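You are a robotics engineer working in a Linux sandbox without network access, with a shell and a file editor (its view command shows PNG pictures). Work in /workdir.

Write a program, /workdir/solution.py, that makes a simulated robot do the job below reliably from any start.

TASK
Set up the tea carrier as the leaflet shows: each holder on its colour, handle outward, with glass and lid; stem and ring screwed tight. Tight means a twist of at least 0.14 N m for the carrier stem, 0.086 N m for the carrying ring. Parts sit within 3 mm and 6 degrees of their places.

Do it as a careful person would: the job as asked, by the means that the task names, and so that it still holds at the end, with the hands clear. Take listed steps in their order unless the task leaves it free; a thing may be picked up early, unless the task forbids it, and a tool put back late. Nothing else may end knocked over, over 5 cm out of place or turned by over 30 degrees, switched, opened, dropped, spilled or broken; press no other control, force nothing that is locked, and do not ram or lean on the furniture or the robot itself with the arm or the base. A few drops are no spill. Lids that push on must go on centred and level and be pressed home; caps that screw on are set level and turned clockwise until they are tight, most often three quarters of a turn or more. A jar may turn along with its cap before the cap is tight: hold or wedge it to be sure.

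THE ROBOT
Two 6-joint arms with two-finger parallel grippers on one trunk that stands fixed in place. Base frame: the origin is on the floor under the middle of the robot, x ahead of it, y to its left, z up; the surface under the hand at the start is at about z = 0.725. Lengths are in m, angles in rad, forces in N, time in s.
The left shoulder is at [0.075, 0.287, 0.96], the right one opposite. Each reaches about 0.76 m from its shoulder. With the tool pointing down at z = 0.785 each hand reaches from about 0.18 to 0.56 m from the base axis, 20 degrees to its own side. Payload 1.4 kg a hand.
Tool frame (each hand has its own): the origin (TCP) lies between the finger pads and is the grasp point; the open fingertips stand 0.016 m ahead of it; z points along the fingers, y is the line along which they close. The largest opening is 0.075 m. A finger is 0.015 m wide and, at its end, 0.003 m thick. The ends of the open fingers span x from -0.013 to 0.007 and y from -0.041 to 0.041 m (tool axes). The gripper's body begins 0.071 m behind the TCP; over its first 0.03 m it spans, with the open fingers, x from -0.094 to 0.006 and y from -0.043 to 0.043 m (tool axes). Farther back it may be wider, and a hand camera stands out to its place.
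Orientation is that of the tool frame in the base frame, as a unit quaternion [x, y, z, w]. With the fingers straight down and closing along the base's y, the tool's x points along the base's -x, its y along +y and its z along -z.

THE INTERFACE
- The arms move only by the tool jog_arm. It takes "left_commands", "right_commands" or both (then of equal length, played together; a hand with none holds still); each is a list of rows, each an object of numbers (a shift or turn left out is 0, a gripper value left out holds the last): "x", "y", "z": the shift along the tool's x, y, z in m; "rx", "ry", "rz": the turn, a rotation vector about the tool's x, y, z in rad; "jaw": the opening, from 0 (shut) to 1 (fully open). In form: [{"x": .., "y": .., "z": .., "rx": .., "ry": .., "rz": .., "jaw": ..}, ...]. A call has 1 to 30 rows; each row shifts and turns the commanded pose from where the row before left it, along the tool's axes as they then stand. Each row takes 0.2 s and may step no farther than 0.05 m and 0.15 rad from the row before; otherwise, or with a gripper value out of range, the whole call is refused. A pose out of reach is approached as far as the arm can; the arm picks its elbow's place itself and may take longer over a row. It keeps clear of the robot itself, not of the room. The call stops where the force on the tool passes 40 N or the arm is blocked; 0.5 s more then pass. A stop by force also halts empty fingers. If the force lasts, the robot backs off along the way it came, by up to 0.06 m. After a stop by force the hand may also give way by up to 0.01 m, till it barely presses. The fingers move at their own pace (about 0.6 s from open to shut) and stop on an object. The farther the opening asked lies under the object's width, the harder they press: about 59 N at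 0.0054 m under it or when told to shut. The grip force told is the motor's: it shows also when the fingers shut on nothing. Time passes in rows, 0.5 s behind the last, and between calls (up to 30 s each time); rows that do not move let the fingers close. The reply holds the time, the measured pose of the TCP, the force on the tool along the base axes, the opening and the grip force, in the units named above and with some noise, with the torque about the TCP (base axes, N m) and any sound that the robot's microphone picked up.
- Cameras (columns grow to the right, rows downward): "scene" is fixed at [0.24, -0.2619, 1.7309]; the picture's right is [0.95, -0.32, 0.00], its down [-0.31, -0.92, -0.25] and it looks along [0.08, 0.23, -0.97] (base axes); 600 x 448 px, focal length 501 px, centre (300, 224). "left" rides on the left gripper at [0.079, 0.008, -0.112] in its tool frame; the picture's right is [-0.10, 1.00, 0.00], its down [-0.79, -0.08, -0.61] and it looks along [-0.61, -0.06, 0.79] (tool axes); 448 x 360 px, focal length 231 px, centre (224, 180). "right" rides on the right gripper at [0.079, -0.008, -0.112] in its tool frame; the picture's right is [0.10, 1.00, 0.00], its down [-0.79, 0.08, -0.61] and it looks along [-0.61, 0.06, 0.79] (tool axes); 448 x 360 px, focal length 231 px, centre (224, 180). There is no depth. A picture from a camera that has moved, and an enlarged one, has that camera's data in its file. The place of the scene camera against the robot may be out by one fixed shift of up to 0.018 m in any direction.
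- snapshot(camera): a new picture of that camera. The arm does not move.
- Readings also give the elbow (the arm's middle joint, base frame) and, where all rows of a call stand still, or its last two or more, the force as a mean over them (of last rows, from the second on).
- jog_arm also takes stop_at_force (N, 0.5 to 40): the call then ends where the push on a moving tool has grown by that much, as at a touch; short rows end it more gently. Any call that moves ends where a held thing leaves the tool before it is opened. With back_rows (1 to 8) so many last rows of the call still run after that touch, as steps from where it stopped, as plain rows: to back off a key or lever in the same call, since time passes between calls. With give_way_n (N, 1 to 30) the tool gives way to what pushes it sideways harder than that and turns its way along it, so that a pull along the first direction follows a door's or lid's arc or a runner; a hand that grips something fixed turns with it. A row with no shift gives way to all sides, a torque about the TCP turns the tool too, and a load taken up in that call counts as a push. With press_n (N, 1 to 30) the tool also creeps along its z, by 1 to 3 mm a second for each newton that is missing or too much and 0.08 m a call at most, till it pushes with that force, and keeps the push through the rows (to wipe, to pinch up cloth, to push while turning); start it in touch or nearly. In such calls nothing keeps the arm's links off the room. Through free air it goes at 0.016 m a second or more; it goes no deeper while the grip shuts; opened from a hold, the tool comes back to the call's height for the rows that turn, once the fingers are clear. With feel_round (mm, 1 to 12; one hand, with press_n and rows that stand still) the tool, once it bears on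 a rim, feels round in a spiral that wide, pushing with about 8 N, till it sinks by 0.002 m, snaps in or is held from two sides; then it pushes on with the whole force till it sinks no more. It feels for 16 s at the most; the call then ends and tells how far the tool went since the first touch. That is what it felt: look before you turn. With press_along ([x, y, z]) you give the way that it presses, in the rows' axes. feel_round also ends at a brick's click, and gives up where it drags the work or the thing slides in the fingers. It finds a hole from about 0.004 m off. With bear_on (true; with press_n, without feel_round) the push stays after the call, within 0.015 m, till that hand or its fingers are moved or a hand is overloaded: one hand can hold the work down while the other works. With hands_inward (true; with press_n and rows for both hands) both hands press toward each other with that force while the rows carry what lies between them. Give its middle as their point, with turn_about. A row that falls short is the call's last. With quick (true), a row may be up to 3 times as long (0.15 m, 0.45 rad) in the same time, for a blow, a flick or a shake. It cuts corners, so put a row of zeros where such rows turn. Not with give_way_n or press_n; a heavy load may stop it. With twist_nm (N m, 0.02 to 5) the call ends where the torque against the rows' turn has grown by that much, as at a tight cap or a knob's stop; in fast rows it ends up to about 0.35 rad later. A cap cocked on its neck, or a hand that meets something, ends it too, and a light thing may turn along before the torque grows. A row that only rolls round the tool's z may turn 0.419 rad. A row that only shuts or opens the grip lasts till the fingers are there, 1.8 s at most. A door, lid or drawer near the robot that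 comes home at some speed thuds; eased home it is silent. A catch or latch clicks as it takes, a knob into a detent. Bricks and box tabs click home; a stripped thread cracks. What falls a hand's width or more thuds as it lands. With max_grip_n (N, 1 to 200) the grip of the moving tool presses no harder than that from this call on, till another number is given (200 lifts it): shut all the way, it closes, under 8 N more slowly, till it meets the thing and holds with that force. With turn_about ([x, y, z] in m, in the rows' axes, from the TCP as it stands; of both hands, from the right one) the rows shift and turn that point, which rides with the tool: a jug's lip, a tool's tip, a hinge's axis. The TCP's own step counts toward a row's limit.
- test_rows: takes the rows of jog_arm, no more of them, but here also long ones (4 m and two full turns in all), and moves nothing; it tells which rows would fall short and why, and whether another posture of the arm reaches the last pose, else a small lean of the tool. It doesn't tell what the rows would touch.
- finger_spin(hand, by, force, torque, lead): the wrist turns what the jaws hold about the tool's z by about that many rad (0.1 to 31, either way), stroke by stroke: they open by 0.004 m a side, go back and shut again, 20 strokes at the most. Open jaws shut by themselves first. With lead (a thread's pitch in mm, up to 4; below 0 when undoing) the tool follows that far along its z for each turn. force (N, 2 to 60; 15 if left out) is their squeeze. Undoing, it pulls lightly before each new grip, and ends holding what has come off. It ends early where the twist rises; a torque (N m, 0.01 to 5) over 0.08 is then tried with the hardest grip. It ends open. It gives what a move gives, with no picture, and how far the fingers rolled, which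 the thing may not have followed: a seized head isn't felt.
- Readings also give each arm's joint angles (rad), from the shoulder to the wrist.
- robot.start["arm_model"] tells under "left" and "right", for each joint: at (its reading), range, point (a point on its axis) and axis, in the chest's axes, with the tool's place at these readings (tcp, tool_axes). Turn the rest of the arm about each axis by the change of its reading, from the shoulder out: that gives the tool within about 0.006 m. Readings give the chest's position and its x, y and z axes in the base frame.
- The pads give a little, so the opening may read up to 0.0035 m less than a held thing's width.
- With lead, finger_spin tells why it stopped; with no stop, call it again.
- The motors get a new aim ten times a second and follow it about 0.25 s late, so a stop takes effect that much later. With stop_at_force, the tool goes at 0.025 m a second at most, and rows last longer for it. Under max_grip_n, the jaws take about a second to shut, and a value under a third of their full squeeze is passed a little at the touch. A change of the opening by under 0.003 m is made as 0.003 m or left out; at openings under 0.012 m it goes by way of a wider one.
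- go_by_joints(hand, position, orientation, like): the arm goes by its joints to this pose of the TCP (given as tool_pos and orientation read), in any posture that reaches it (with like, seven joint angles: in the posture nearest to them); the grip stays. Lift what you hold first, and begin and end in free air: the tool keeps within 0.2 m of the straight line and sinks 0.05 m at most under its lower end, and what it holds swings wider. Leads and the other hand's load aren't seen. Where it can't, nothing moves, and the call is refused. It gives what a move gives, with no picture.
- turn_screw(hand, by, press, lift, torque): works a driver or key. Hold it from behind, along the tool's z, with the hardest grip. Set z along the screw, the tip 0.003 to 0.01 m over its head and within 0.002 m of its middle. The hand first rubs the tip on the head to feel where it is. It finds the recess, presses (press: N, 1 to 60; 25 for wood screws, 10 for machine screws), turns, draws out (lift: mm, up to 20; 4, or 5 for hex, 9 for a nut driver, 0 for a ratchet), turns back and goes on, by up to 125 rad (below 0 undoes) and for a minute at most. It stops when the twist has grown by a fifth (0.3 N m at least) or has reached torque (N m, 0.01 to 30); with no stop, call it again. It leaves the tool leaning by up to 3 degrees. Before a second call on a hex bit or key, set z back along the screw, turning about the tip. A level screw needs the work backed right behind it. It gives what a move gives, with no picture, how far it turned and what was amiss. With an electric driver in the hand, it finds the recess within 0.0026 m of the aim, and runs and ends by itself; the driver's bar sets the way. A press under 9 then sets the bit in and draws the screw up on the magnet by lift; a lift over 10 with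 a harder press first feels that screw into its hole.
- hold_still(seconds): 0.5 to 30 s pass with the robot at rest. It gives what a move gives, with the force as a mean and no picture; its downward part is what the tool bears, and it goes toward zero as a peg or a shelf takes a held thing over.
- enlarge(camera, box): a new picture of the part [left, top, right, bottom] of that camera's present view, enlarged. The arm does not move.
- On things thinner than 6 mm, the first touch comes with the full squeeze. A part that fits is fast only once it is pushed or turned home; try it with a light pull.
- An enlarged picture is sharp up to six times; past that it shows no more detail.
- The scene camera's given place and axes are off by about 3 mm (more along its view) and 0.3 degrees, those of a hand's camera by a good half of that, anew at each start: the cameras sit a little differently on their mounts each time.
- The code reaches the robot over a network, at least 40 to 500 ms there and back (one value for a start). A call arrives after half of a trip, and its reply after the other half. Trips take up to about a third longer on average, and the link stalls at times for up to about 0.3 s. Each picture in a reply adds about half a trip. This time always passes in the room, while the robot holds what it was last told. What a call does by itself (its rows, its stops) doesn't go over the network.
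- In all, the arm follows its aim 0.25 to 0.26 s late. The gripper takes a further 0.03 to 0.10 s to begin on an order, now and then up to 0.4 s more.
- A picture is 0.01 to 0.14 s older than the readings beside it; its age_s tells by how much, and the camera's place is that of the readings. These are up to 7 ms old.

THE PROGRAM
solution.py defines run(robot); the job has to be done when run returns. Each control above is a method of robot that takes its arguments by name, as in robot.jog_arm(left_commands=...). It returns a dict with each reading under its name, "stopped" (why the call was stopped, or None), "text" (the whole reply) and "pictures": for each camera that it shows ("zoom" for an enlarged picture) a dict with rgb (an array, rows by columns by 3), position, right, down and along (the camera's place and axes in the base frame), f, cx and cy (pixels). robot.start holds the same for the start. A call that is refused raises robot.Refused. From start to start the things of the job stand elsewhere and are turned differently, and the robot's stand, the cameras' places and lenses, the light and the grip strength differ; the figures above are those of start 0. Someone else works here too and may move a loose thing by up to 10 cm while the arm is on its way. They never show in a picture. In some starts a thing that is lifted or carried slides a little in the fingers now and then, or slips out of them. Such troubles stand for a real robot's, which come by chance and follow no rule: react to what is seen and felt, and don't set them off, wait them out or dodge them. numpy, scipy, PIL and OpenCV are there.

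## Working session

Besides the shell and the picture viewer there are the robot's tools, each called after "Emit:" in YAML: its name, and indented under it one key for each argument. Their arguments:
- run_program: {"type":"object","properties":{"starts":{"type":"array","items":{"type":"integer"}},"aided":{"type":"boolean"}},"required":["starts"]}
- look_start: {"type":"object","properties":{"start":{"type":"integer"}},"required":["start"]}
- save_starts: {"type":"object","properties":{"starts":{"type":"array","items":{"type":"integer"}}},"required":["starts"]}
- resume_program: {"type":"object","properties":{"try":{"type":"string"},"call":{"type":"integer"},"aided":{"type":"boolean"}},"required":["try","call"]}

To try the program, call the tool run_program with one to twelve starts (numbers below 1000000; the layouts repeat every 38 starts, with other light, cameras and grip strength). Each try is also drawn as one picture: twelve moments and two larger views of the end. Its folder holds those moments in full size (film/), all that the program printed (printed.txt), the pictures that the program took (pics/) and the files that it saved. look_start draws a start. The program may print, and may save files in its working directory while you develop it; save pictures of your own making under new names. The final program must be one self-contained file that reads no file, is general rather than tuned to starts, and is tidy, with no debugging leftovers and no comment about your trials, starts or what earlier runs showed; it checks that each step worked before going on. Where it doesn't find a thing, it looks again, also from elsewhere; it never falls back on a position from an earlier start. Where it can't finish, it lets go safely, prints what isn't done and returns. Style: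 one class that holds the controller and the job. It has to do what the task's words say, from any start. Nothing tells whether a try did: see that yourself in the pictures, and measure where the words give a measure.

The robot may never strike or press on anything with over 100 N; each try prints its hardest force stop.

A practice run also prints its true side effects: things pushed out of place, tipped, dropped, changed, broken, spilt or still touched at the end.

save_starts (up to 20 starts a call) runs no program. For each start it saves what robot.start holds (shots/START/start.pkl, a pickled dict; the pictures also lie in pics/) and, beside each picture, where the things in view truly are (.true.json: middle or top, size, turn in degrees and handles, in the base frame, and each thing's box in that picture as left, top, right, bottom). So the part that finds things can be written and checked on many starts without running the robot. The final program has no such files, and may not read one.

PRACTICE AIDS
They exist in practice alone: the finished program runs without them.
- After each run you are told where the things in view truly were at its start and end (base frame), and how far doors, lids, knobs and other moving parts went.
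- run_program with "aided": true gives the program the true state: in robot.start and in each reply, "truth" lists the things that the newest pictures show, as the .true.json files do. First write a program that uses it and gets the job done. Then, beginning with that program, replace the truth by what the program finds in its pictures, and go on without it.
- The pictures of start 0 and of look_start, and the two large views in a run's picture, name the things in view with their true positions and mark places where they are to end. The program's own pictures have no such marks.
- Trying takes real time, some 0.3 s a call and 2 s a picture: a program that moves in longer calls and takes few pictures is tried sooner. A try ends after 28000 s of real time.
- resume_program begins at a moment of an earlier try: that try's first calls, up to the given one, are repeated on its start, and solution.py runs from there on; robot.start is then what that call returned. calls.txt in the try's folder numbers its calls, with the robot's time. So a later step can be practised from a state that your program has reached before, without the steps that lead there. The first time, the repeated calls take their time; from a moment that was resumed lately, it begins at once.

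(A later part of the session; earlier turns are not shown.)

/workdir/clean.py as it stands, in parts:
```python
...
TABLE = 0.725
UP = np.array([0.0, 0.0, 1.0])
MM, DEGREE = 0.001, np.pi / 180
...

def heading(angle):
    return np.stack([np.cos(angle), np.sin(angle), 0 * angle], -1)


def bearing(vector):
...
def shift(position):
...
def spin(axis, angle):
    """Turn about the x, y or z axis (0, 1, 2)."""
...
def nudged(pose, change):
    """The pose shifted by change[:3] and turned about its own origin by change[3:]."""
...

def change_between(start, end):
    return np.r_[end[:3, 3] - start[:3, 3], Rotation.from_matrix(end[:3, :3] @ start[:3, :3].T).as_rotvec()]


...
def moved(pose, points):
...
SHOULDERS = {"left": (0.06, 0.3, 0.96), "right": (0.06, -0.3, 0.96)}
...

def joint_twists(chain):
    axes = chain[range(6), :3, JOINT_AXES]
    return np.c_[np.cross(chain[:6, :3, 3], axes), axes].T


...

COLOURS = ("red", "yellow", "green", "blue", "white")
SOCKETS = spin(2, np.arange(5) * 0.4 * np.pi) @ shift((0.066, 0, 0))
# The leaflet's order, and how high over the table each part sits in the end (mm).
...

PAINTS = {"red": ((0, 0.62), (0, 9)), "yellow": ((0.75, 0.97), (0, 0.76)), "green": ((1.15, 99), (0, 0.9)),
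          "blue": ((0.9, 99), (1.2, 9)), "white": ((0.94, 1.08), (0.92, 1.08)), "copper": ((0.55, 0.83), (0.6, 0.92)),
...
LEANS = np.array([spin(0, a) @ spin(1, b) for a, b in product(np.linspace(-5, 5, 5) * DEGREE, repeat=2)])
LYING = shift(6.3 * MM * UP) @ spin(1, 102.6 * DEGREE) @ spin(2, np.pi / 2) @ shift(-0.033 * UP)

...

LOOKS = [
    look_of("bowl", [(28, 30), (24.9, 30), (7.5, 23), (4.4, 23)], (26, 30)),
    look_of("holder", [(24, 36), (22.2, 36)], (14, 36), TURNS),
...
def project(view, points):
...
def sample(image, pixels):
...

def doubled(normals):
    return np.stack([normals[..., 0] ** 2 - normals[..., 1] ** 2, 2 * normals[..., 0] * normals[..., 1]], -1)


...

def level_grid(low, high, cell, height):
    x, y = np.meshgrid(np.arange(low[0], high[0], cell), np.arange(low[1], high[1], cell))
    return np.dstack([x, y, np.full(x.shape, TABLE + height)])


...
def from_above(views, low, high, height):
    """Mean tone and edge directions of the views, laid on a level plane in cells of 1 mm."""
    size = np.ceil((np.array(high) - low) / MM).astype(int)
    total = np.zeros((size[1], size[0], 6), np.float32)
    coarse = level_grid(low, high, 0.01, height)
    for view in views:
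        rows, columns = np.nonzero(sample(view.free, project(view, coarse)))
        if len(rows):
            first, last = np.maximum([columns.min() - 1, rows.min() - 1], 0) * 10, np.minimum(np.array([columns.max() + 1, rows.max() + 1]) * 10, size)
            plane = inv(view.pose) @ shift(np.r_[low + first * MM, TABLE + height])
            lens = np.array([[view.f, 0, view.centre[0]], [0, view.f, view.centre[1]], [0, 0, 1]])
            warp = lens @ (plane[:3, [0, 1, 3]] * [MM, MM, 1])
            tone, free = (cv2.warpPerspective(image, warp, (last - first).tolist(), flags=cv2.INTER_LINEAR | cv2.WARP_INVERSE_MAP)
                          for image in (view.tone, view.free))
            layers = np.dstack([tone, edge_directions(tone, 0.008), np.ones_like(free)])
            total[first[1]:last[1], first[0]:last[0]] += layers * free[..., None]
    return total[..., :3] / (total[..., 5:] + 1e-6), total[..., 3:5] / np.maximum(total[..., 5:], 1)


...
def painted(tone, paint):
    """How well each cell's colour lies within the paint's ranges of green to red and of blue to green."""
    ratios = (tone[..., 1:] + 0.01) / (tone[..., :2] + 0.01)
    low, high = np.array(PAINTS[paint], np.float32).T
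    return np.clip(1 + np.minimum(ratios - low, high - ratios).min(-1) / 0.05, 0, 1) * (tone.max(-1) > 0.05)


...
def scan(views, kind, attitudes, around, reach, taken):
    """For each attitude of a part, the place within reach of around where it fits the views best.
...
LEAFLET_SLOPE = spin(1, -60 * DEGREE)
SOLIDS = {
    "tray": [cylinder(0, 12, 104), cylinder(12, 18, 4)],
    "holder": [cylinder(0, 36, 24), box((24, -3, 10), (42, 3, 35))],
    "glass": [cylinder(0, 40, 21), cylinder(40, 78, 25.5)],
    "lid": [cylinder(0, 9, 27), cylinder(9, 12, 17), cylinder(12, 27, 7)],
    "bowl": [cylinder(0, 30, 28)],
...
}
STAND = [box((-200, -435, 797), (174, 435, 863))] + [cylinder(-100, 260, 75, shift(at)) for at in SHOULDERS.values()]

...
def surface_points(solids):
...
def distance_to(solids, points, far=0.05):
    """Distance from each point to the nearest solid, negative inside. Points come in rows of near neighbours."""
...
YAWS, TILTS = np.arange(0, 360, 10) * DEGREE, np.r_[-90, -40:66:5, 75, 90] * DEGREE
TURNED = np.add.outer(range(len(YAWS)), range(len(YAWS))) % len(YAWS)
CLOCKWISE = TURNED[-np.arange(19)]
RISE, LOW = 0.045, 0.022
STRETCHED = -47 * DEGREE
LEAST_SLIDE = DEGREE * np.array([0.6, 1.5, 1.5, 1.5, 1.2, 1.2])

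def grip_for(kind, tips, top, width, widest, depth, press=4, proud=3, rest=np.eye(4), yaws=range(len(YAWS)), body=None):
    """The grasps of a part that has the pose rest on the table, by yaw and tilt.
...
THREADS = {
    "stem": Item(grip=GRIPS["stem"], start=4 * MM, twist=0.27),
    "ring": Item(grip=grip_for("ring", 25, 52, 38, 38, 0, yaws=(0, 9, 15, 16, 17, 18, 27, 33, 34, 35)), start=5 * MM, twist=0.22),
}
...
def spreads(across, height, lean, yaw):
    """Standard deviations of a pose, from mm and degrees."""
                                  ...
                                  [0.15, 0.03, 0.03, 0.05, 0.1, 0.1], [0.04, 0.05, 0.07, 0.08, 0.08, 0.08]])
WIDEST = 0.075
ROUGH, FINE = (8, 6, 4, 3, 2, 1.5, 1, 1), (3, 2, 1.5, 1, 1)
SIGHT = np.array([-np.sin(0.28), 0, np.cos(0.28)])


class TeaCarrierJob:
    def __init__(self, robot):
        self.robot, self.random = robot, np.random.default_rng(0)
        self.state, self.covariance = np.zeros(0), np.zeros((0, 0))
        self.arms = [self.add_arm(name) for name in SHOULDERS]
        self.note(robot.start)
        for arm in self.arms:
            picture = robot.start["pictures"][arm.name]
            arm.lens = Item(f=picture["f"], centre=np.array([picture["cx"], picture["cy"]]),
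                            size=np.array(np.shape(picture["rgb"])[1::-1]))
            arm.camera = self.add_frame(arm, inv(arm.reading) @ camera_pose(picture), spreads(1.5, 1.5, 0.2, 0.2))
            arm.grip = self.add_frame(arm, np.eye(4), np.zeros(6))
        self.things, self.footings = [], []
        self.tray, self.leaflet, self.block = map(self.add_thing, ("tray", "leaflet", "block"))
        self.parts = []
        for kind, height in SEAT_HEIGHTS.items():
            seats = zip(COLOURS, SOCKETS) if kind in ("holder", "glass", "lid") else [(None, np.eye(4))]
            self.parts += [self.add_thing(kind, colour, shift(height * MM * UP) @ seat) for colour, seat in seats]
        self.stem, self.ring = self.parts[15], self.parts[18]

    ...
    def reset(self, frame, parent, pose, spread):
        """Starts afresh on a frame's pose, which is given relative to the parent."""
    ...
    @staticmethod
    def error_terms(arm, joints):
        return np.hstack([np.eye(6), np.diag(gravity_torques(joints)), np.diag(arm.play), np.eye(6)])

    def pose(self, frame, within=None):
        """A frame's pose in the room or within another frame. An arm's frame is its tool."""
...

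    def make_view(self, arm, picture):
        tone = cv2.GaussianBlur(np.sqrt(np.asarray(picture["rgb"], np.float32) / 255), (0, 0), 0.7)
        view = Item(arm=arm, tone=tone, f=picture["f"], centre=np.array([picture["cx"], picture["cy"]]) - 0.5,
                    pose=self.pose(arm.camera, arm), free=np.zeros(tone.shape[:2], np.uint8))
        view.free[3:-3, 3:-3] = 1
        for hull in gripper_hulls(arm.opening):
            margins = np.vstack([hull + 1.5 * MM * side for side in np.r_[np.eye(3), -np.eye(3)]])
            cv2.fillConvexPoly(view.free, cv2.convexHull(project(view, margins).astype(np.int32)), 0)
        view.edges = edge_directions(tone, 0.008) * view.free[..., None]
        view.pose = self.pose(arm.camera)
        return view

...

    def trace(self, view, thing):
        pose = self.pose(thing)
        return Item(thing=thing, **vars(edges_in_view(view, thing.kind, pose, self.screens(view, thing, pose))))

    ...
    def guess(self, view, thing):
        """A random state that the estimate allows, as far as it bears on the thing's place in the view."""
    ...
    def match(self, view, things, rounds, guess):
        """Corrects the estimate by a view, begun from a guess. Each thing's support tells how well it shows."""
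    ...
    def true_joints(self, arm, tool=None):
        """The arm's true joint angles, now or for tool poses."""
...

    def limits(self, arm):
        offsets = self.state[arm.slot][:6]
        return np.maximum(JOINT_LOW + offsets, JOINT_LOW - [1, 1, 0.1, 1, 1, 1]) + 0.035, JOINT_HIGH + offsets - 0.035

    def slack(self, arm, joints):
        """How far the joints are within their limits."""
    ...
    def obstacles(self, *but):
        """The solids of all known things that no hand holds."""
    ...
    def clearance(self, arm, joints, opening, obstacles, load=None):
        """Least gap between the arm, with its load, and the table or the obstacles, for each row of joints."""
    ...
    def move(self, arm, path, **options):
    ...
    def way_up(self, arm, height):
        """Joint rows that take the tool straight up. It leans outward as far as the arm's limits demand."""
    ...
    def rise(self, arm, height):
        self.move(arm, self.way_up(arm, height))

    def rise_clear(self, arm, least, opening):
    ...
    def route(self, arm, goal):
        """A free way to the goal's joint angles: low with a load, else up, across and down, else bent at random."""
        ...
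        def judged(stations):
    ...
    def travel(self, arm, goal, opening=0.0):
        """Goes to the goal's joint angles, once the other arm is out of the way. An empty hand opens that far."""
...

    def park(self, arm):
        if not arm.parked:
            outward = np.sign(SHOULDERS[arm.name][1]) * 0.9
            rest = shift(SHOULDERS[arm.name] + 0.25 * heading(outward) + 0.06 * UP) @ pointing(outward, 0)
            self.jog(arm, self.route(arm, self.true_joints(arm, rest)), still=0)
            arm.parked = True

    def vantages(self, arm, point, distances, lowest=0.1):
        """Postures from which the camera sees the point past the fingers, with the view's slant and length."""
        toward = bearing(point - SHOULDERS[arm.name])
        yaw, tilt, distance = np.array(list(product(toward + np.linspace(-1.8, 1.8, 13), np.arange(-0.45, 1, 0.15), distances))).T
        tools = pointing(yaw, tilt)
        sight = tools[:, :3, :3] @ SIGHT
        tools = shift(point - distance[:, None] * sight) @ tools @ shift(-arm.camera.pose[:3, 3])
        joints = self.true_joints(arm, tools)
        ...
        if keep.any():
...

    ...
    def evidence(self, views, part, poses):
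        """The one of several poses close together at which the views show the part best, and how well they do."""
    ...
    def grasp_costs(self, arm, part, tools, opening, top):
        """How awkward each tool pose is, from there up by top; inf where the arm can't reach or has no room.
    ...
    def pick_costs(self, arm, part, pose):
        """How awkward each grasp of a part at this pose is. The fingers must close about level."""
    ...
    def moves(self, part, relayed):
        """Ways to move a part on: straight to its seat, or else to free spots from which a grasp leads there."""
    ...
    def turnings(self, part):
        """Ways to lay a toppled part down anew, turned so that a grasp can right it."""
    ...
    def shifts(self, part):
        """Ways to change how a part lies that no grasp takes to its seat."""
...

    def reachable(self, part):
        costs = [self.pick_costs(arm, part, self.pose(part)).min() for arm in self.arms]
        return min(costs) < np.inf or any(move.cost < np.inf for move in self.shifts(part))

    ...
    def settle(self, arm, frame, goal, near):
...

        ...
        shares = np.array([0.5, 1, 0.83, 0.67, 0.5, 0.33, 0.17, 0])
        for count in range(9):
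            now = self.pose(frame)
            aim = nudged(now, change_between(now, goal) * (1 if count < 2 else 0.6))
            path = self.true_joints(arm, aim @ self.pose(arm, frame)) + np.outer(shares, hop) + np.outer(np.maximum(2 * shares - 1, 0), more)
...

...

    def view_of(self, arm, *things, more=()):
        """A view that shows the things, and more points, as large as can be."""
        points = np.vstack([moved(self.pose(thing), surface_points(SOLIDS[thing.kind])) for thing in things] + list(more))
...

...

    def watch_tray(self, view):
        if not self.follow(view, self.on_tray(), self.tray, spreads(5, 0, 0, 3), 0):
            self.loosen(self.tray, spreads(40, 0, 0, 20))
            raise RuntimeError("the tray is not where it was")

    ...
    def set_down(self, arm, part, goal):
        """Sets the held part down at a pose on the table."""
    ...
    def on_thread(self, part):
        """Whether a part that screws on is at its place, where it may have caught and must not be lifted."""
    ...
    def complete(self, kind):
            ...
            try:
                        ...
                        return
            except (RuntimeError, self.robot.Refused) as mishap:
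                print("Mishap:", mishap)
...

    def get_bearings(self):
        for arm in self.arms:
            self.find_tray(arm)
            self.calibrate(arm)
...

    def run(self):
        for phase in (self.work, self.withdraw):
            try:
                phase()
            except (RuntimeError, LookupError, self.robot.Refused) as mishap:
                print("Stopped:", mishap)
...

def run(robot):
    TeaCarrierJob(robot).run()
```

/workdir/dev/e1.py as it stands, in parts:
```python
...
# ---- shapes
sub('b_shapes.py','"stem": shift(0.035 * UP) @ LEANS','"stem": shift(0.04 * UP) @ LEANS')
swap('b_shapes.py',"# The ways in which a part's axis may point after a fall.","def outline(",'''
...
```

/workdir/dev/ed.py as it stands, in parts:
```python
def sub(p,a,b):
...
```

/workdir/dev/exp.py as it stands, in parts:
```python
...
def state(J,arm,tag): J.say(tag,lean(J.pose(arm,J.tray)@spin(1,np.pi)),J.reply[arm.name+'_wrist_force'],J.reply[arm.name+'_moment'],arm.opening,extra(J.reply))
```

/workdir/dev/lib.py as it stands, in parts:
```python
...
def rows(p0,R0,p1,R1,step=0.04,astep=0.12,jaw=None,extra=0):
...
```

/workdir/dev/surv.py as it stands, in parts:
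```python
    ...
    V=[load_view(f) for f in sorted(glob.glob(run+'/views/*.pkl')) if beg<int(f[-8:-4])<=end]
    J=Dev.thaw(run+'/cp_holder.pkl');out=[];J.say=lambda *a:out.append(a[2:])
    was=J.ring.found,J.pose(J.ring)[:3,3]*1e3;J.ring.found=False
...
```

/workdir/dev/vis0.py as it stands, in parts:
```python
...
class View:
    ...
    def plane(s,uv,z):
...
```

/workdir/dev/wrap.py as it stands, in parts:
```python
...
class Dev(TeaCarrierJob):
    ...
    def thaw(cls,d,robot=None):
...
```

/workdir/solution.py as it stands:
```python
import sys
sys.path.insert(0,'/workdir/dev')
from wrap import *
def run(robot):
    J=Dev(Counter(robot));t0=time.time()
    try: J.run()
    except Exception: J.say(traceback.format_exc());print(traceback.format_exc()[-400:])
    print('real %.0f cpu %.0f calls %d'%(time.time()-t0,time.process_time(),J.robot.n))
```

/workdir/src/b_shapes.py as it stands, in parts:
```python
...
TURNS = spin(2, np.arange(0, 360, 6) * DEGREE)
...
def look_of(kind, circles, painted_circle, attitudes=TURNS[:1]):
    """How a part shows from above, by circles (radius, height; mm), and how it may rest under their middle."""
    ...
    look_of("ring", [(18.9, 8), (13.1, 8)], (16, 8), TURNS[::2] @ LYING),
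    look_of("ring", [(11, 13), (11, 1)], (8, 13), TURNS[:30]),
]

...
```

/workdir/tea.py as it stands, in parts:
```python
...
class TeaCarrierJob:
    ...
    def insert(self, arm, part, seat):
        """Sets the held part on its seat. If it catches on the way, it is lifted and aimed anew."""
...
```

View /workdir/dev/m.png

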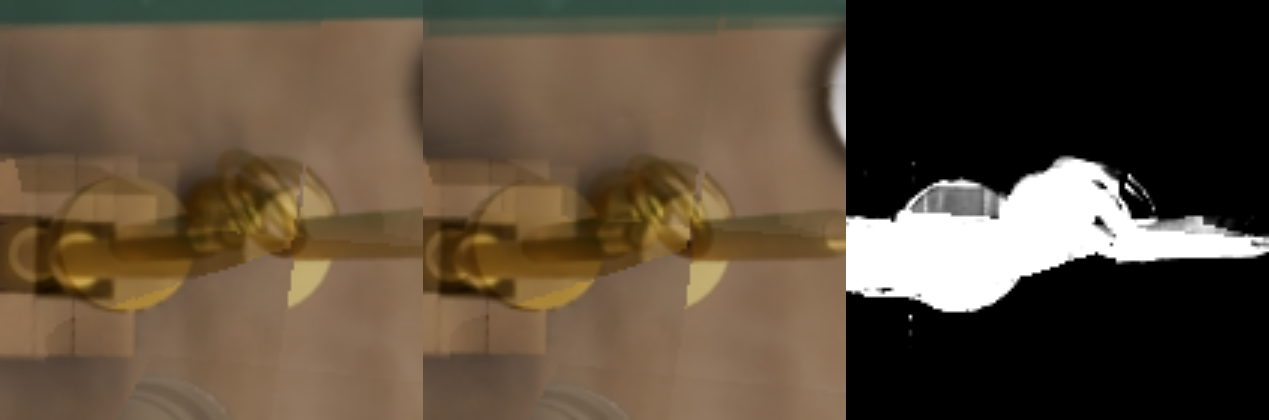

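```bash
cd /workdir; cp -r src dev/src_035b; python - <<'E'
import sys
sys.path.insert(0,'dev')
from ed import *
sub('b_shapes.py','''    look_of("ring", [(11, 13), (11, 1)], (8, 13), TURNS[:30]),
''','')
E
grep -n '.\{121,\}' src/*.py | grep -v '#DEV' | cut -c1-220; diff <(cat dev/src_034/g_survey.py) src/g_survey.py | head -90
```

```text
src/b_shapes.py:94:        facing = np.outer(reach * np.cos(angle - toward) - r, normal[i:i + 2, 0]) + normal[i:i + 2, 1] * (eye[2] - z) > 0
src/c_pictures.py:62:    field = cv2.warpAffine(view.edges, np.c_[np.eye(2), reach - low], (high - low + 2 * reach + 1).tolist(), flags=cv2.INTER_NEAREST)
src/c_pictures.py:121:            first, last = np.maximum([columns.min() - 1, rows.min() - 1], 0) * 10, np.minimum(np.array([columns.max() + 1, rows.max() + 1]) * 10, size)
src/c_pictures.py:125:            tone, free = (cv2.warpPerspective(image, warp, (last - first).tolist(), flags=cv2.INTER_LINEAR | cv2.WARP_INVERSE_MAP)
src/c_pictures.py:183:    edges, free, paint = (cv2.resize(image, None, fx=0.5, fy=0.5, interpolation=cv2.INTER_AREA) for image in (view.edges, view.free, view.paint))
src/c_pictures.py:223:        return best(scan(views, kind, np.array([nudged(fit.pose, np.r_[0, 0, 0, turn]) for turn in turns]), fit.middle, reach, taken))
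src/c_pictures.py:227:    rough = [scan(small, kind, FALLS.get(kind, TUMBLED), tile, 0.046, taken) for tile in tiles if paint_at(small, tile + cube).max() > 0.3]
src/d_room.py:112:    "ring": Item(grip=grip_for("ring", 25, 52, 38, 38, 0, yaws=(0, 9, 15, 16, 17, 18, 27, 33, 34, 35)), start=5 * MM, twist=0.22),
src/d_room.py:123:    tools = np.array([pointing(yaw, 5 * DEGREE + tilt) @ spin(2, roll) for yaw, tilt, roll in product(yaws, tilts, rolls)])
src/e_filter.py:48:                    slot=self.add_unknowns(JOINT_ERRORS.ravel()), joints=None, play=np.zeros(6), held=None, parked=False, snags=[])
src/e_filter.py:245:            seen = self.match(view, things, ROUGH if count else FINE, self.guess(view, things[0]) if count > 1 else state)
src/e_filter.py:247:                                 state=self.state, covariance=self.covariance, supports=[thing.support for thing in things]))
src/f_moving.py:74:        tools = [nudged(self.pose(arm), np.r_[0, 0, 0, lean * heading(now[0] - np.pi / 2)]) for lean in np.arange(0, 0.5, 0.01)]
src/f_moving.py:76:        return joints[range(len(heights)), (self.slack(arm, joints) > min(self.slack(arm, now), 0) - 0.005).argmax(1)][1:]
src/f_moving.py:85:        last = np.argmax(np.minimum(self.clearance(arm, rows, opening, self.obstacles(), arm.held), 0.012) + high_enough)
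src/f_moving.py:105:        aside, height = np.array(list(product(np.linspace(-0.06, 0.06, 7), np.arange(LOW, max(heights.max(), 0.11) + 0.04, 0.013)))).T
src/f_moving.py:146:            best = min(best, judged(ways[count] if count < len(ways) else best.stations + bend), key=lambda way: way.cost)
src/f_moving.py:187:        yaw, tilt, distance = np.array(list(product(toward + np.linspace(-1.8, 1.8, 13), np.arange(-0.45, 1, 0.15), distances))).T
src/f_moving.py:195:        return Item(joints=joints[keep], tools=tools[keep], sight=sight[keep], slant=np.arccos(-sight[keep, 2]), distance=distance[keep])
src/g_survey.py:6:        cost = options.slant + 0.3 * abs(options.joints[:, 5]) + 3 * options.distance + 99 * (options.tools[:, 0, 3] > 0.5)
src/g_survey.py:29:        for x, y in [self.pose(self.tray)[:2, 3], (0.28, 0), (0.52, 0), (0.4, -0.2), (0.4, 0.2), (0.25, -0.2), (0.25, 0.2)]:
src/g_survey.py:53:            apart -= 2 * np.maximum(apart - 0.4 - 0.4 * good, 0) + 9 * (options.tools[:, 0, 3] > 0.5) + 9 * (options.slant > 0.8)
src/g_survey.py:124:                cv2.polylines(edges, np.round(np.stack([pixels - along, pixels + along], 1)).astype(np.int32), False, (0, 0), 2)
src/g_survey.py:126:            sheet = moved(self.pose(self.leaflet) @ LEAFLET_SLOPE, np.array(list(product((0.01, 0.15), (-0.2, 0.2), [0]))))
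src/g_survey.py:134:        near = [part for part in self.parts if part.found and not part.done and norm(self.pose(part)[:3, 3] - point) < 0.09]
src/g_survey.py:157:        for spots in ([np.r_[last[:2], TABLE], seat], product((0.25, 0.42, 0.59, 0.75), np.linspace(-0.45, 0.45, 6), [TABLE])):
src/h_handling.py:25:        return self.grasp_costs(arm, part, tools, grip.wide, RISE) + np.where(slope < 0.3, grip.costs + (slope / 0.12) ** 2, np.inf)
src/h_handling.py:59:                places = [self.grasp_costs(arm, part, goals[0] @ grip.poses, grip.wide, RISE)[TURNED] for arm in self.arms]
src/h_handling.py:60:                onward = np.min([(place + grip.costs + seat.min(0)).min((1, 2)) for place, seat in zip(places, seats)], 0)
src/h_handling.py:81:            places = [self.grasp_costs(arm, part, (ways @ pose)[:, None] @ grip.poses[level], grip.wide, RISE) for arm in self.arms]
src/h_handling.py:82:            onward = (np.min(places, 0) + unfit).min(1) + 99 * (distance_to(self.obstacles(part), moved(ways, corners)).min(1) < 0.012)
src/h_handling.py:86:                moves.append(Item(cost=total.min(), part=part, arm=arm, grasp=grip.poses[level][grasp], goal=ways[turn] @ pose, sort="relay"))
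src/h_handling.py:106:                    onward = min(30, *(self.pick_costs(hand, part, shift(0.85 * way) @ pose).min() for hand in self.arms))
src/h_handling.py:139:                if min(move.cost for move in moves) > max(bearable, 25 * (part is self.stem)) and not self.on_thread(part):
src/h_handling.py:156:            path = self.true_joints(arm, aim @ self.pose(arm, frame)) + np.outer(shares, hop) + np.outer(np.maximum(2 * shares - 1, 0), more)
src/h_handling.py:175:        points = np.vstack([moved(self.pose(thing), surface_points(SOLIDS[thing.kind])) for thing in things] + list(more))
src/h_handling.py:193:            if part.found and part.parent is None and part is not self.stem and norm((pose - self.pose(arm))[:2, 3]) < 0.2:
src/h_handling.py:195:                if plain and len(self.trace(view, part).points) > 80 and self.evidence([view], part, [pose]).merit < 0.22:
src/h_handling.py:280:        self.travel(arm, self.true_joints(arm, self.pose(self.tray) @ shift((depth + 0.02) * UP) @ seat @ self.pose(arm, part)))
src/h_handling.py:321:            path = self.true_joints(arm, tray @ spin(2, np.linspace(0, -step, 4)[1:] * DEGREE) @ self.pose(arm, self.tray))
src/h_handling.py:322:            cramped = self.slack(arm, path).min() < 0 or self.clearance(arm, path, arm.opening, obstacles).min() < 3 * MM
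src/h_handling.py:364:        tools = np.array([pose @ spin(2, yaws[0] + share * change[6]) @ nudged(start, share * change[:6]) for share in shares])
src/h_handling.py:398:            self.reset(part, self.tray, shift(self.pose(part, self.tray)[2, 3] * UP) @ spin(2, yaw), spreads(0.3, 1, 1, 8))
src/i_job.py:29:            self.insert(arm, part, shift(THREADS[part.kind].start * UP) @ move.goal if part.kind in THREADS else move.goal)
src/i_job.py:43:        """Looks at the tray from several sides: judges the parts of a kind anew, and checks that the others are there."""
src/i_job.py:79:                self.set_down(arm, part, goals[0, np.argmin(costs + 10 * norm((goals - self.pose(part))[..., :2, 3], axis=-1))])
94c94
<         """Looks in the views for parts as they stand on the table between two corners. Their merit tells how they fit."""
---
>         """Looks for parts as they stand on the table between two corners. Their merit tells how well they show."""
96,97c96,98
<         for part in sorted(parts, key=lambda part: list(LOOKS).index(part.kind)):
<             look, part.merit = LOOKS[part.kind], 0.0
---
>         for part in parts:
>             part.merit = 0.0
>         for look, part in ((look, part) for look in LOOKS for part in parts if part.kind == look.kind):
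99,100c100
<             coat = cv2.filter2D(painted(levels[look.coat[1]][0], part.paint), -1, circle_kernel(look.coat[0])[0])
<             score = sum(circle_score(levels[z][1], r) for r, z in look.circles) / len(look.circles) * np.minimum(0.2 + 1.3 * coat, 1)
---
>             score = look_score(look, levels, part.paint)
106c106
<                     fit = self.evidence(views, part, shift(np.r_[low + MM * np.array(cell), TABLE]) @ ATTITUDES.get(part.kind, TURNS[:1]))
---
>                     fit = self.evidence(views, part, shift(np.r_[low + MM * np.array(cell), TABLE]) @ look.attitudes)
108c108
<                     self.say(part.name, cell, score[cell[::-1]], merit) #DEV
---
>                     self.say(part.name, len(look.attitudes), cell, score[cell[::-1]], merit) #DEV
111c111,112
<                         self.register(part, fit.pose, spreads(3, 0.3, 0.3, 4) + spreads(0, 2, 3, 0) * (part.kind in THREADS))
---
>                         spread = spreads(3, 2.3, 3.3, 4) if part.kind in THREADS else spreads(3, 0.3, 0.3, 4)
>                         self.register(part, fit.pose, spread)
```

```bash
cd /workdir; cat > dev/tidy1.py <<'E'
import sys
sys.path.insert(0,'dev')
from ed import *
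# ---- geometry
f='a_geometry.py'
sub(f,'''def heading(angle):
''','''def heading(angle):
    """The level unit vector at that angle from x."""
''')
sub(f,'''def change_between(start, end):
''','''def change_between(start, end):
    """The shift and the turn by which start has to be nudged to give end."""
''')
sub(f,'''def joint_twists(chain):
''','''def joint_twists(chain):
    """The twist that each joint gives to the rest of the arm, as columns."""
''')
# ---- shapes
f='b_shapes.py'
sub(f,'''        facing = np.outer(reach * np.cos(angle - toward) - r, normal[i:i + 2, 0]) + normal[i:i + 2, 1] * (eye[2] - z) > 0
''','''        outward, upward = normal[i:i + 2].T
        facing = np.outer(reach * np.cos(angle - toward) - r, outward) + upward * (eye[2] - z) > 0
''')
sub(f,'''COLOURS = ("red", "yellow", "green", "blue", "white")
''','''# The colours of the tray's sockets, counterclockwise.
COLOURS = ("red", "yellow", "green", "blue", "white")
''')
sub(f,'''PAINTS = {"red"''','''# For each paint, the ranges of its green to red and of its blue to green.
PAINTS = {"red"''')
sub(f,'''LYING = shift''','''# The ring as it lies on its side, with the middle of its loop over the origin.
LYING = shift''')
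sub(f,'''LOOKS = [
''','''# Parts are recognised in this order, the plainest first.
LOOKS = [
''')
# ---- pictures
f='c_pictures.py'
sub(f,'''    field = cv2.warpAffine(view.edges, np.c_[np.eye(2), reach - low], (high - low + 2 * reach + 1).tolist(), flags=cv2.INTER_NEAREST)
''','''    size = (high - low + 2 * reach + 1).tolist()
    field = cv2.warpAffine(view.edges, np.c_[np.eye(2), reach - low], size, flags=cv2.INTER_NEAREST)
''')
sub(f,'''            first, last = np.maximum([columns.min() - 1, rows.min() - 1], 0) * 10, np.minimum(np.array([columns.max() + 1, rows.max() + 1]) * 10, size)
''','''            first = np.maximum([columns.min() - 1, rows.min() - 1], 0) * 10
            last = np.minimum(np.array([columns.max() + 1, rows.max() + 1]) * 10, size)
''')
sub(f,'''            warp = lens @ (plane[:3, [0, 1, 3]] * [MM, MM, 1])
            tone, free = (cv2.warpPerspective(image, warp, (last - first).tolist(), flags=cv2.INTER_LINEAR | cv2.WARP_INVERSE_MAP)
''','''            warp, flags = lens @ (plane[:3, [0, 1, 3]] * [MM, MM, 1]), cv2.INTER_LINEAR | cv2.WARP_INVERSE_MAP
            tone, free = (cv2.warpPerspective(image, warp, (last - first).tolist(), flags=flags)
''')
sub(f,'''interpolation=cv2.INTER_AREA) for image in (view.edges, view.free, view.paint))''','''interpolation=cv2.INTER_AREA)
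                          for image in (view.edges, view.free, view.paint))''')
sub(f,'''        return best(scan(views, kind, np.array([nudged(fit.pose, np.r_[0, 0, 0, turn]) for turn in turns]), fit.middle, reach, taken))
''','''        attitudes = np.array([nudged(fit.pose, np.r_[0, 0, 0, turn]) for turn in turns])
        return best(scan(views, kind, attitudes, fit.middle, reach, taken))
''')
sub(f,'''tile, 0.046, taken) for tile in tiles if''','''tile, 0.046, taken)
             for tile in tiles if''')
sub(f,'''    """How well each cell's colour lies within the paint's ranges of green to red and of blue to green."""''','''    """How well each cell's colour lies within the paint's ranges."""''')
sub(f,'''def doubled(normals):
''','''def doubled(normals):
    """Unit vectors at twice the angle, on which opposite directions agree."""
''')
sub(f,'''def level_grid(low, high, cell, height):
''','''def level_grid(low, high, cell, height):
    """Points between two corners, at that height over the table."""
''')
# ---- room
f='d_room.py'
sub(f,'''    "ring": Item(grip=grip_for("ring", 25, 52, 38, 38, 0, yaws=(0, 9, 15, 16, 17, 18, 27, 33, 34, 35)), start=5 * MM, twist=0.22),
''','''    "ring": Item(grip=grip_for("ring", 25, 52, 38, 38, 0, yaws=(0, 9, 15, 16, 17, 18, 27, 33, 34, 35)),
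                 start=5 * MM, twist=0.22),
''')
sub(f,'''@ spin(2, roll) for yaw, tilt, roll in''','''@ spin(2, roll)
                      for yaw, tilt, roll in''')
sub(f,'''RISE, LOW = 0.045, 0.022
STRETCHED = -47 * DEGREE
LEAST_SLIDE''','''# How high an empty hand and a load are taken up.
RISE, LOW = 0.045, 0.022
# The elbow angle of an arm too straight to twist well, and the least moves that free the joints from sticking.
STRETCHED = -47 * DEGREE
LEAST_SLIDE''')
sub(f,'''TURNED = np.add''','''# Indices into YAWS: of each yaw after each turn, and of each yaw along half a turn clockwise.
TURNED = np.add''')
sub(f,'''STAND = [box''','''# The robot's own shelf and shoulders.
STAND = [box''')
# ---- filter
f='e_filter.py'
sub(f,'''WIDEST = 0.075
ROUGH, FINE''','''WIDEST = 0.075
# How many pixels off an edge is sought in each round of a match.
ROUGH, FINE''')
sub(f,'''SIGHT = np.array''','''# The line, in the tool frame, along which a hand's camera sees past its fingers.
SIGHT = np.array''')
sub(f,'''class TeaCarrierJob:
''','''class TeaCarrierJob:
    """The estimate of the scene, the control of both arms, and the steps of the leaflet.

    A frame is a pose that rides on a parent frame and has a slot of unknowns in the filter's state. A mishap that
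    can be mended raises RuntimeError; one that ends the job raises LookupError."""

''')
sub(f,'''joints=None, play=np.zeros(6), held=None, parked=False, snags=[])''','''joints=None, play=np.zeros(6),
                    held=None, parked=False, snags=[])''')
sub(f,'''            seen = self.match(view, things, ROUGH if count else FINE, self.guess(view, things[0]) if count > 1 else state)
''','''            begin = self.guess(view, things[0]) if count > 1 else state
            seen = self.match(view, things, ROUGH if count else FINE, begin)
''')
sub(f,'''covariance=self.covariance, supports=[thing''','''covariance=self.covariance,
                                 supports=[thing''')
sub(f,'''    def make_view(self, arm, picture):
''','''    def make_view(self, arm, picture):
        """A picture's tone and edges, where it is free of the gripper, and where its camera is."""
''')
sub(f,'''    def trace(self, view, thing):
''','''    def trace(self, view, thing):
        """The edges that the view should show of a thing."""
''')
sub(f,'''    def error_terms(arm, joints):
''','''    def error_terms(arm, joints):
        """How the errors of the joint readings depend on the arm's unknowns."""
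''')
# ---- moving
f='f_moving.py'
sub(f,'''        tools = [nudged(self.pose(arm), np.r_[0, 0, 0, lean * heading(now[0] - np.pi / 2)]) for lean in np.arange(0, 0.5, 0.01)]
''','''        across = heading(now[0] - np.pi / 2)
        tools = [nudged(self.pose(arm), np.r_[0, 0, 0, lean * across]) for lean in np.arange(0, 0.5, 0.01)]
''')
sub(f,'''        return joints[range(len(heights)), (self.slack(arm, joints) > min(self.slack(arm, now), 0) - 0.005).argmax(1)][1:]
''','''        allowed = self.slack(arm, joints) > min(self.slack(arm, now), 0) - 0.005
        return joints[range(len(heights)), allowed.argmax(1)][1:]
''')
sub(f,'''        last = np.argmax(np.minimum(self.clearance(arm, rows, opening, self.obstacles(), arm.held), 0.012) + high_enough)
''','''        gaps = self.clearance(arm, rows, opening, self.obstacles(), arm.held)
        last = np.argmax(np.minimum(gaps, 0.012) + high_enough)
''')
sub(f,'''        aside, height = np.array(list(product(np.linspace(-0.06, 0.06, 7), np.arange(LOW, max(heights.max(), 0.11) + 0.04, 0.013)))).T
''','''        levels = np.arange(LOW, max(heights.max(), 0.11) + 0.04, 0.013)
        aside, height = np.array(list(product(np.linspace(-0.06, 0.06, 7), levels))).T
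''')
sub(f,'''            best = min(best, judged(ways[count] if count < len(ways) else best.stations + bend), key=lambda way: way.cost)
''','''            other = judged(ways[count] if count < len(ways) else best.stations + bend)
            best = min(best, other, key=lambda way: way.cost)
''')
sub(f,'''        toward = bearing(point - SHOULDERS[arm.name])
        yaw, tilt, distance = np.array(list(product(toward + np.linspace(-1.8, 1.8, 13), np.arange(-0.45, 1, 0.15), distances))).T
''','''        yaws = bearing(point - SHOULDERS[arm.name]) + np.linspace(-1.8, 1.8, 13)
        yaw, tilt, distance = np.array(list(product(yaws, np.arange(-0.45, 1, 0.15), distances))).T
''')
sub(f,'''sight=sight[keep], slant=np.arccos(-sight[keep, 2]), distance=distance[keep])''','''sight=sight[keep], slant=np.arccos(-sight[keep, 2]),
                    distance=distance[keep])''')
sub(f,'''    def park(self, arm):
''','''    def park(self, arm):
        """Takes the arm up and out to its own side."""
''')
sub(f,'''    def limits(self, arm):
''','''    def limits(self, arm):
        """The lowest and highest true joint angles, with a margin."""
''')
# ---- survey
f='g_survey.py'
sub(f,'''        cost = options.slant + 0.3 * abs(options.joints[:, 5]) + 3 * options.distance + 99 * (options.tools[:, 0, 3] > 0.5)
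''','''        too_far = options.tools[:, 0, 3] > 0.5
        cost = options.slant + 0.3 * abs(options.joints[:, 5]) + 3 * options.distance + 99 * too_far
''')
sub(f,'''        for x, y in [self.pose(self.tray)[:2, 3], (0.28, 0), (0.52, 0), (0.4, -0.2), (0.4, 0.2), (0.25, -0.2), (0.25, 0.2)]:
''','''        sweep = [(0.28, 0), (0.52, 0), (0.4, -0.2), (0.4, 0.2), (0.25, -0.2), (0.25, 0.2)]
        for x, y in [self.pose(self.tray)[:2, 3]] + sweep:
''')
sub(f,'''            apart -= 2 * np.maximum(apart - 0.4 - 0.4 * good, 0) + 9 * (options.tools[:, 0, 3] > 0.5) + 9 * (options.slant > 0.8)
''','''            apart -= 2 * np.maximum(apart - 0.4 - 0.4 * good, 0)
            apart -= 9 * (options.tools[:, 0, 3] > 0.5) + 9 * (options.slant > 0.8)
''')
sub(f,'''                cv2.polylines(edges, np.round(np.stack([pixels - along, pixels + along], 1)).astype(np.int32), False, (0, 0), 2)
''','''                dashes = np.round(np.stack([pixels - along, pixels + along], 1)).astype(np.int32)
                cv2.polylines(edges, dashes, False, (0, 0), 2)
''')
sub(f,'''            sheet = moved(self.pose(self.leaflet) @ LEAFLET_SLOPE, np.array(list(product((0.01, 0.15), (-0.2, 0.2), [0]))))
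''','''            corners = np.array(list(product((0.01, 0.15), (-0.2, 0.2), [0])))
            sheet = moved(self.pose(self.leaflet) @ LEAFLET_SLOPE, corners)
''')
sub(f,'''        near = [part for part in self.parts if part.found and not part.done and norm(''','''        near = [part for part in self.parts
                if part.found and not part.done and norm(''')
sub(f,'''        for spots in ([np.r_[last[:2], TABLE], seat], product((0.25, 0.42, 0.59, 0.75), np.linspace(-0.45, 0.45, 6), [TABLE])):
''','''        sweep = product((0.25, 0.42, 0.59, 0.75), np.linspace(-0.45, 0.45, 6), [TABLE])
        for spots in ([np.r_[last[:2], TABLE], seat], sweep):
''')
sub(f,'''self.say(part.name, len(look.attitudes), cell,''','''self.say(part.name, cell,''')
# ---- handling
f='h_handling.py'
sub(f,'''        return self.grasp_costs(arm, part, tools, grip.wide, RISE) + np.where(slope < 0.3, grip.costs + (slope / 0.12) ** 2, np.inf)
''','''        own = np.where(slope < 0.3, grip.costs + (slope / 0.12) ** 2, np.inf)
        return self.grasp_costs(arm, part, tools, grip.wide, RISE) + own
''')
sub(f,'''                places = [self.grasp_costs(arm, part, goals[0] @ grip.poses, grip.wide, RISE)[TURNED] for arm in self.arms]
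                onward = np.min([(place + grip.costs + seat.min(0)).min((1, 2)) for place, seat in zip(places, seats)], 0)
''','''                tools = goals[0] @ grip.poses
                places = [self.grasp_costs(arm, part, tools, grip.wide, RISE)[TURNED] for arm in self.arms]
                onward = np.min([place + grip.costs + seat.min(0) for place, seat in zip(places, seats)], (0, 2, 3))
''')
sub(f,'''            places = [self.grasp_costs(arm, part, (ways @ pose)[:, None] @ grip.poses[level], grip.wide, RISE) for arm in self.arms]
            onward = (np.min(places, 0) + unfit).min(1) + 99 * (distance_to(self.obstacles(part), moved(ways, corners)).min(1) < 0.012)
''','''            tools = (ways @ pose)[:, None] @ grip.poses[level]
            places = [self.grasp_costs(arm, part, tools, grip.wide, RISE) for arm in self.arms]
            cramped = distance_to(self.obstacles(part), moved(ways, corners)).min(1) < 0.012
            onward = (np.min(places, 0) + unfit).min(1) + 99 * cramped
''')
sub(f,'''grasp=grip.poses[level][grasp], goal=ways[turn] @ pose, sort="relay"))''','''grasp=grip.poses[level][grasp],
                                  goal=ways[turn] @ pose, sort="relay"))''')
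sub(f,'''                    onward = min(30, *(self.pick_costs(hand, part, shift(0.85 * way) @ pose).min() for hand in self.arms))
''','''                    dragged = shift(0.85 * way) @ pose
                    onward = min(30, *(self.pick_costs(hand, part, dragged).min() for hand in self.arms))
''')
sub(f,'''                if min(move.cost for move in moves) > max(bearable, 25 * (part is self.stem)) and not self.on_thread(part):
''','''                costly = min(move.cost for move in moves) > max(bearable, 25 * (part is self.stem))
                if costly and not self.on_thread(part):
''')
sub(f,'''        for count in range(9):
            now = self.pose(frame)
''','''        arc = np.outer(shares, hop) + np.outer(np.maximum(2 * shares - 1, 0), more)
        for count in range(9):
            now = self.pose(frame)
''')
sub(f,''' + np.outer(shares, hop) + np.outer(np.maximum(2 * shares - 1, 0), more)
            self.move''',''' + arc
            self.move''')
sub(f,'''        points = np.vstack([moved(self.pose(thing), surface_points(SOLIDS[thing.kind])) for thing in things] + list(more))
''','''        points = np.vstack([moved(self.pose(thing), surface_points(SOLIDS[thing.kind])), *more])
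''')
sub(f,'''    def view_of(self, arm, *things, more=()):
        """A view that shows the things, and more points, as large as can be."""''','''    def view_of(self, arm, thing, more=()):
        """A view that shows the thing, and more points, as large as can be."""''')
sub(f,'''            if part.found and part.parent is None and part is not self.stem and norm((pose - self.pose(arm))[:2, 3]) < 0.2:
                plain = sample(view.free, project(view, moved(pose, surface_points(SOLIDS[part.kind])))).mean() > 0.9
                if plain and len(self.trace(view, part).points) > 80 and self.evidence([view], part, [pose]).merit < 0.22:
''','''            loose = part.found and part.parent is None and part is not self.stem
            if loose and norm((pose - self.pose(arm))[:2, 3]) < 0.2:
                framed = sample(view.free, project(view, moved(pose, surface_points(SOLIDS[part.kind])))).mean() > 0.9
                plain = framed and len(self.trace(view, part).points) > 80
                if plain and self.evidence([view], part, [pose]).merit < 0.22:
''')
sub(f,'''        self.travel(arm, self.true_joints(arm, self.pose(self.tray) @ shift((depth + 0.02) * UP) @ seat @ self.pose(arm, part)))
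''','''        above = self.pose(self.tray) @ shift((depth + 0.02) * UP) @ seat
        self.travel(arm, self.true_joints(arm, above @ self.pose(arm, part)))
''')
sub(f,'''            path = self.true_joints(arm, tray @ spin(2, np.linspace(0, -step, 4)[1:] * DEGREE) @ self.pose(arm, self.tray))
            cramped = self.slack(arm, path).min() < 0 or self.clearance(arm, path, arm.opening, obstacles).min() < 3 * MM
            if cramped or (turned >= 60 and path[-1, 2] < STRETCHED):
''','''            turns = spin(2, np.linspace(0, -step, 4)[1:] * DEGREE)
            path = self.true_joints(arm, tray @ turns @ self.pose(arm, self.tray))
            gap = self.clearance(arm, path, arm.opening, obstacles).min()
            if self.slack(arm, path).min() < 0 or gap < 3 * MM or (turned >= 60 and path[-1, 2] < STRETCHED):
''')
sub(f,'''@ nudged(start, share * change[:6]) for share in shares])''','''@ nudged(start, share * change[:6])
                          for share in shares])''')
sub(f,'''            self.reset(part, self.tray, shift(self.pose(part, self.tray)[2, 3] * UP) @ spin(2, yaw), spreads(0.3, 1, 1, 8))
''','''            height = self.pose(part, self.tray)[2, 3]
            self.reset(part, self.tray, shift(height * UP) @ spin(2, yaw), spreads(0.3, 1, 1, 8))
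''')
sub(f,'''    def reachable(self, part):
''','''    def reachable(self, part):
        """Whether a hand can grasp the part, or at least shift it."""
''')
sub(f,'''    def watch_tray(self, view):
''','''    def watch_tray(self, view):
        """Corrects the estimate on the tray and what is on it."""
''')
# ---- job
f='i_job.py'
sub(f,'''            self.insert(arm, part, shift(THREADS[part.kind].start * UP) @ move.goal if part.kind in THREADS else move.goal)
''','''            start = THREADS[part.kind].start if part.kind in THREADS else 0.0
            self.insert(arm, part, shift(start * UP) @ move.goal)
''')
sub(f,'''"""Looks at the tray from several sides: judges the parts of a kind anew, and checks that the others are there."""''','''"""Looks at the tray from several sides: judges the parts of a kind anew, and checks that the rest is there."""''')
sub(f,'''                self.set_down(arm, part, goals[0, np.argmin(costs + 10 * norm((goals - self.pose(part))[..., :2, 3], axis=-1))])
''','''                distances = norm((goals - self.pose(part))[..., :2, 3], axis=-1)
                self.set_down(arm, part, goals[0, np.argmin(costs + 10 * distances)])
''')
sub(f,'''except (RuntimeError, self.robot.Refused) as mishap:''','''except self.mishaps as mishap:''')
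sub(f,'''except (RuntimeError, LookupError, self.robot.Refused) as mishap:''','''except (LookupError, *self.mishaps) as mishap:''')
sub('e_filter.py','''        self.state, self.covariance = np.zeros(0), np.zeros((0, 0))
''','''        self.mishaps = RuntimeError, ValueError, cv2.error, robot.Refused
        self.state, self.covariance = np.zeros(0), np.zeros((0, 0))
''')
sub(f,'''    def get_bearings(self):
''','''    def get_bearings(self):
        """Finds the tray, learns the errors of both arms on it, and finds the parts."""
''')
sub(f,'''    def run(self):
''','''    def run(self):
        """Does the job, takes the hands clear even if it fails, and tells what is not done."""
''')
s=open('/workdir/src/i_job.py').read().rstrip('\n')+'\n';open('/workdir/src/i_job.py','w').write(s)
open('/workdir/src/z_end.py','w').write('\n\ndef run(robot):\n    TeaCarrierJob(robot).run()\n')
E
python dev/tidy1.py && python dev/build.py && grep -n '.\{121,\}' clean.py; wc -l clean.py; tail -22 clean.py; grep -n 'view_of(' src/*.py | cut -c1-170
```

```text
1850 clean.py
    def work(self):
        self.get_bearings()
        for kind in SEAT_HEIGHTS:
            self.complete(kind)

    def withdraw(self):
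        self.let_go()
        for arm in self.arms:
            self.park(arm)

    def run(self):
        """Does the job, takes the hands clear even if it fails, and tells what is not done."""
        for phase in (self.work, self.withdraw):
            try:
                phase()
            except (LookupError, *self.mishaps) as mishap:
                print("Stopped:", mishap)
        print("Not done:", ", ".join(part.name for part in self.parts if not part.done) or "nothing")


def run(robot):
    TeaCarrierJob(robot).run()
src/h_handling.py:182:    def view_of(self, arm, thing, more=()):
src/h_handling.py:191:        view = self.view_of(arm, part)
src/h_handling.py:287:        self.watch_load(arm, self.view_of(arm, arm.held))
src/h_handling.py:296:            view = self.view_of(arm, part, more=[around])
src/h_handling.py:310:                        view = self.view_of(arm, part, more=[moved(goal, 0.04 * heading(YAWS) - 0.01 * UP)]); self.watch_load(arm, view); self.watch
src/h_handling.py:397:            view = self.view_of(arm, part)
src/h_handling.py:415:            self.watch_tray(self.view_of(arm, part))
src/i_job.py:38:        view = self.view_of(arm, part)
```

```bash
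cd /workdir; cat > dev/same.py <<'E'
import sys,glob,types,time
sys.path.insert(0,'/workdir/dev')
from wrap import *
old=types.ModuleType('old');exec(''.join(open(f).read() for f in sorted(glob.glob('/workdir/%s/*.py'%sys.argv[1]))),old.__dict__)
old.brief=brief
for run,cp in (('035_start37','holder'),('034_start140','lid'),('035_start30','ring')):
    out=[]
    for cls in (old.TeaCarrierJob,TeaCarrierJob):
        J=Dev.thaw('/workdir/runs/%s/cp_%s.pkl'%(run,cp));K=cls.__new__(cls);K.__dict__.update(J.__dict__);K.say=lambda *a:None
        part=[p for p in K.parts if not p.done and p.found][0]
        r=[m.cost for m in K.moves(part,False)+K.moves(part,True)+K.shifts(part)]
        g=[p for p in K.parts if not p.done and p.found][-1]
        was=g.pose;g.pose=g.pose@shift(0.02*UP)@spin(0,1.5);r+=[m.cost for m in K.turnings(g)];g.pose=was
        arm=K.arms[0];r+=list(K.way_up(arm,0.05).ravel());o=K.vantages(arm,np.array([.4,.1,TABLE]),(0.33,0.38));r+=list(o.joints.ravel())
        r+=list(K.route(arm,o.joints[0]).ravel())
        out.append(np.array(r))
    print(run,len(out[0]),np.allclose(*out))
E
python dev/same.py dev/src_035b; python dev/surv.py 035_28; python -m pyflakes clean.py 2>&1 | head; python - <<'E'
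import ast,builtins,symtable
src=open('/workdir/clean.py').read();top=symtable.symtable(src,'c','exec');names={s.get_name() for s in top.get_symbols() if s.is_assigned() or s.is_imported() or s.is_namespace()}
def walk(t):
    for s in t.get_symbols():
        if s.is_global() and s.get_name() not in names and not hasattr(builtins,s.get_name()): print('undefined',t.get_name(),s.get_name())
        if t.get_type()=='function' and s.is_local() and not s.is_referenced() and not s.is_parameter() and s.get_name()!='_' and not any(s.get_name() in [x.get_name() for x in c.get_symbols()] for c in t.get_children()): print('unused',t.get_name(),s.get_name())
    for c in t.get_children(): walk(c)
walk(top)
E
```

```text
035_start37 1016 True
034_start140 1180 True
035_start30 1160 False
python3.13: No module named pyflakes
unused edges_in_view spacing
unused nearest_edges line
unused fallen_poses cube
unused fallen_poses small
unused gripper_balls x
unused surface_points rim
unused __init__ height
unused make_view hull
unused screens eye
unused screens corners
unused obstacles left_out
unused way_up across
unused survey y
unused moves tools
unused moves onward
unused moves unchanged
unused turnings toolsTraceback (most recent call last):
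  File "/workdir/dev/surv.py", line 12, in <module>
    print(r,len(V),'was',was[0],was[1].round(),'now',(J.pose(J.ring)[:3,3]*1e3).round(),'%.2f'%J.ring.merit,' '.join('%s %.2f/%.2f'%o for o in out),flush=True)
                                                                                                            ~~~~~~~~^^^^^^^^^^^^^^^^^^^^^^^^^^^^^^^
  File "/workdir/dev/surv.py", line 12, in <genexpr>
    print(r,len(V),'was',was[0],was[1].round(),'now',(J.pose(J.ring)[:3,3]*1e3).round(),'%.2f'%J.ring.merit,' '.join('%s %.2f/%.2f'%o for o in out),flush=True)
                                                                                                                     ~~~~~~~~~~~~~~^~
TypeError: not enough arguments for format string
```

```bash
cd /workdir; sed -i 's/^old.brief=brief/old.brief=brief;old.LYING_RING=LYING_RING/' dev/same.py; python dev/same.py dev/src_035b; sed -i "s/'%s %.2f\/%.2f'%o/'%s %.2f\/%.2f'%o[-3:]/; s/out.append(a\[2:\])/out.append(a)/" dev/surv.py; python dev/surv.py 035_28; cp clean.py solution.py; cp -r src dev/src_036
```

```text
035_start37 1016 True
034_start140 1180 True
035_start30 1160 True
035_28 24 was True [ 666. -405.  738.] now [ 666. -405.  738.] 0.61 (569, 227) 0.47/0.61
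```

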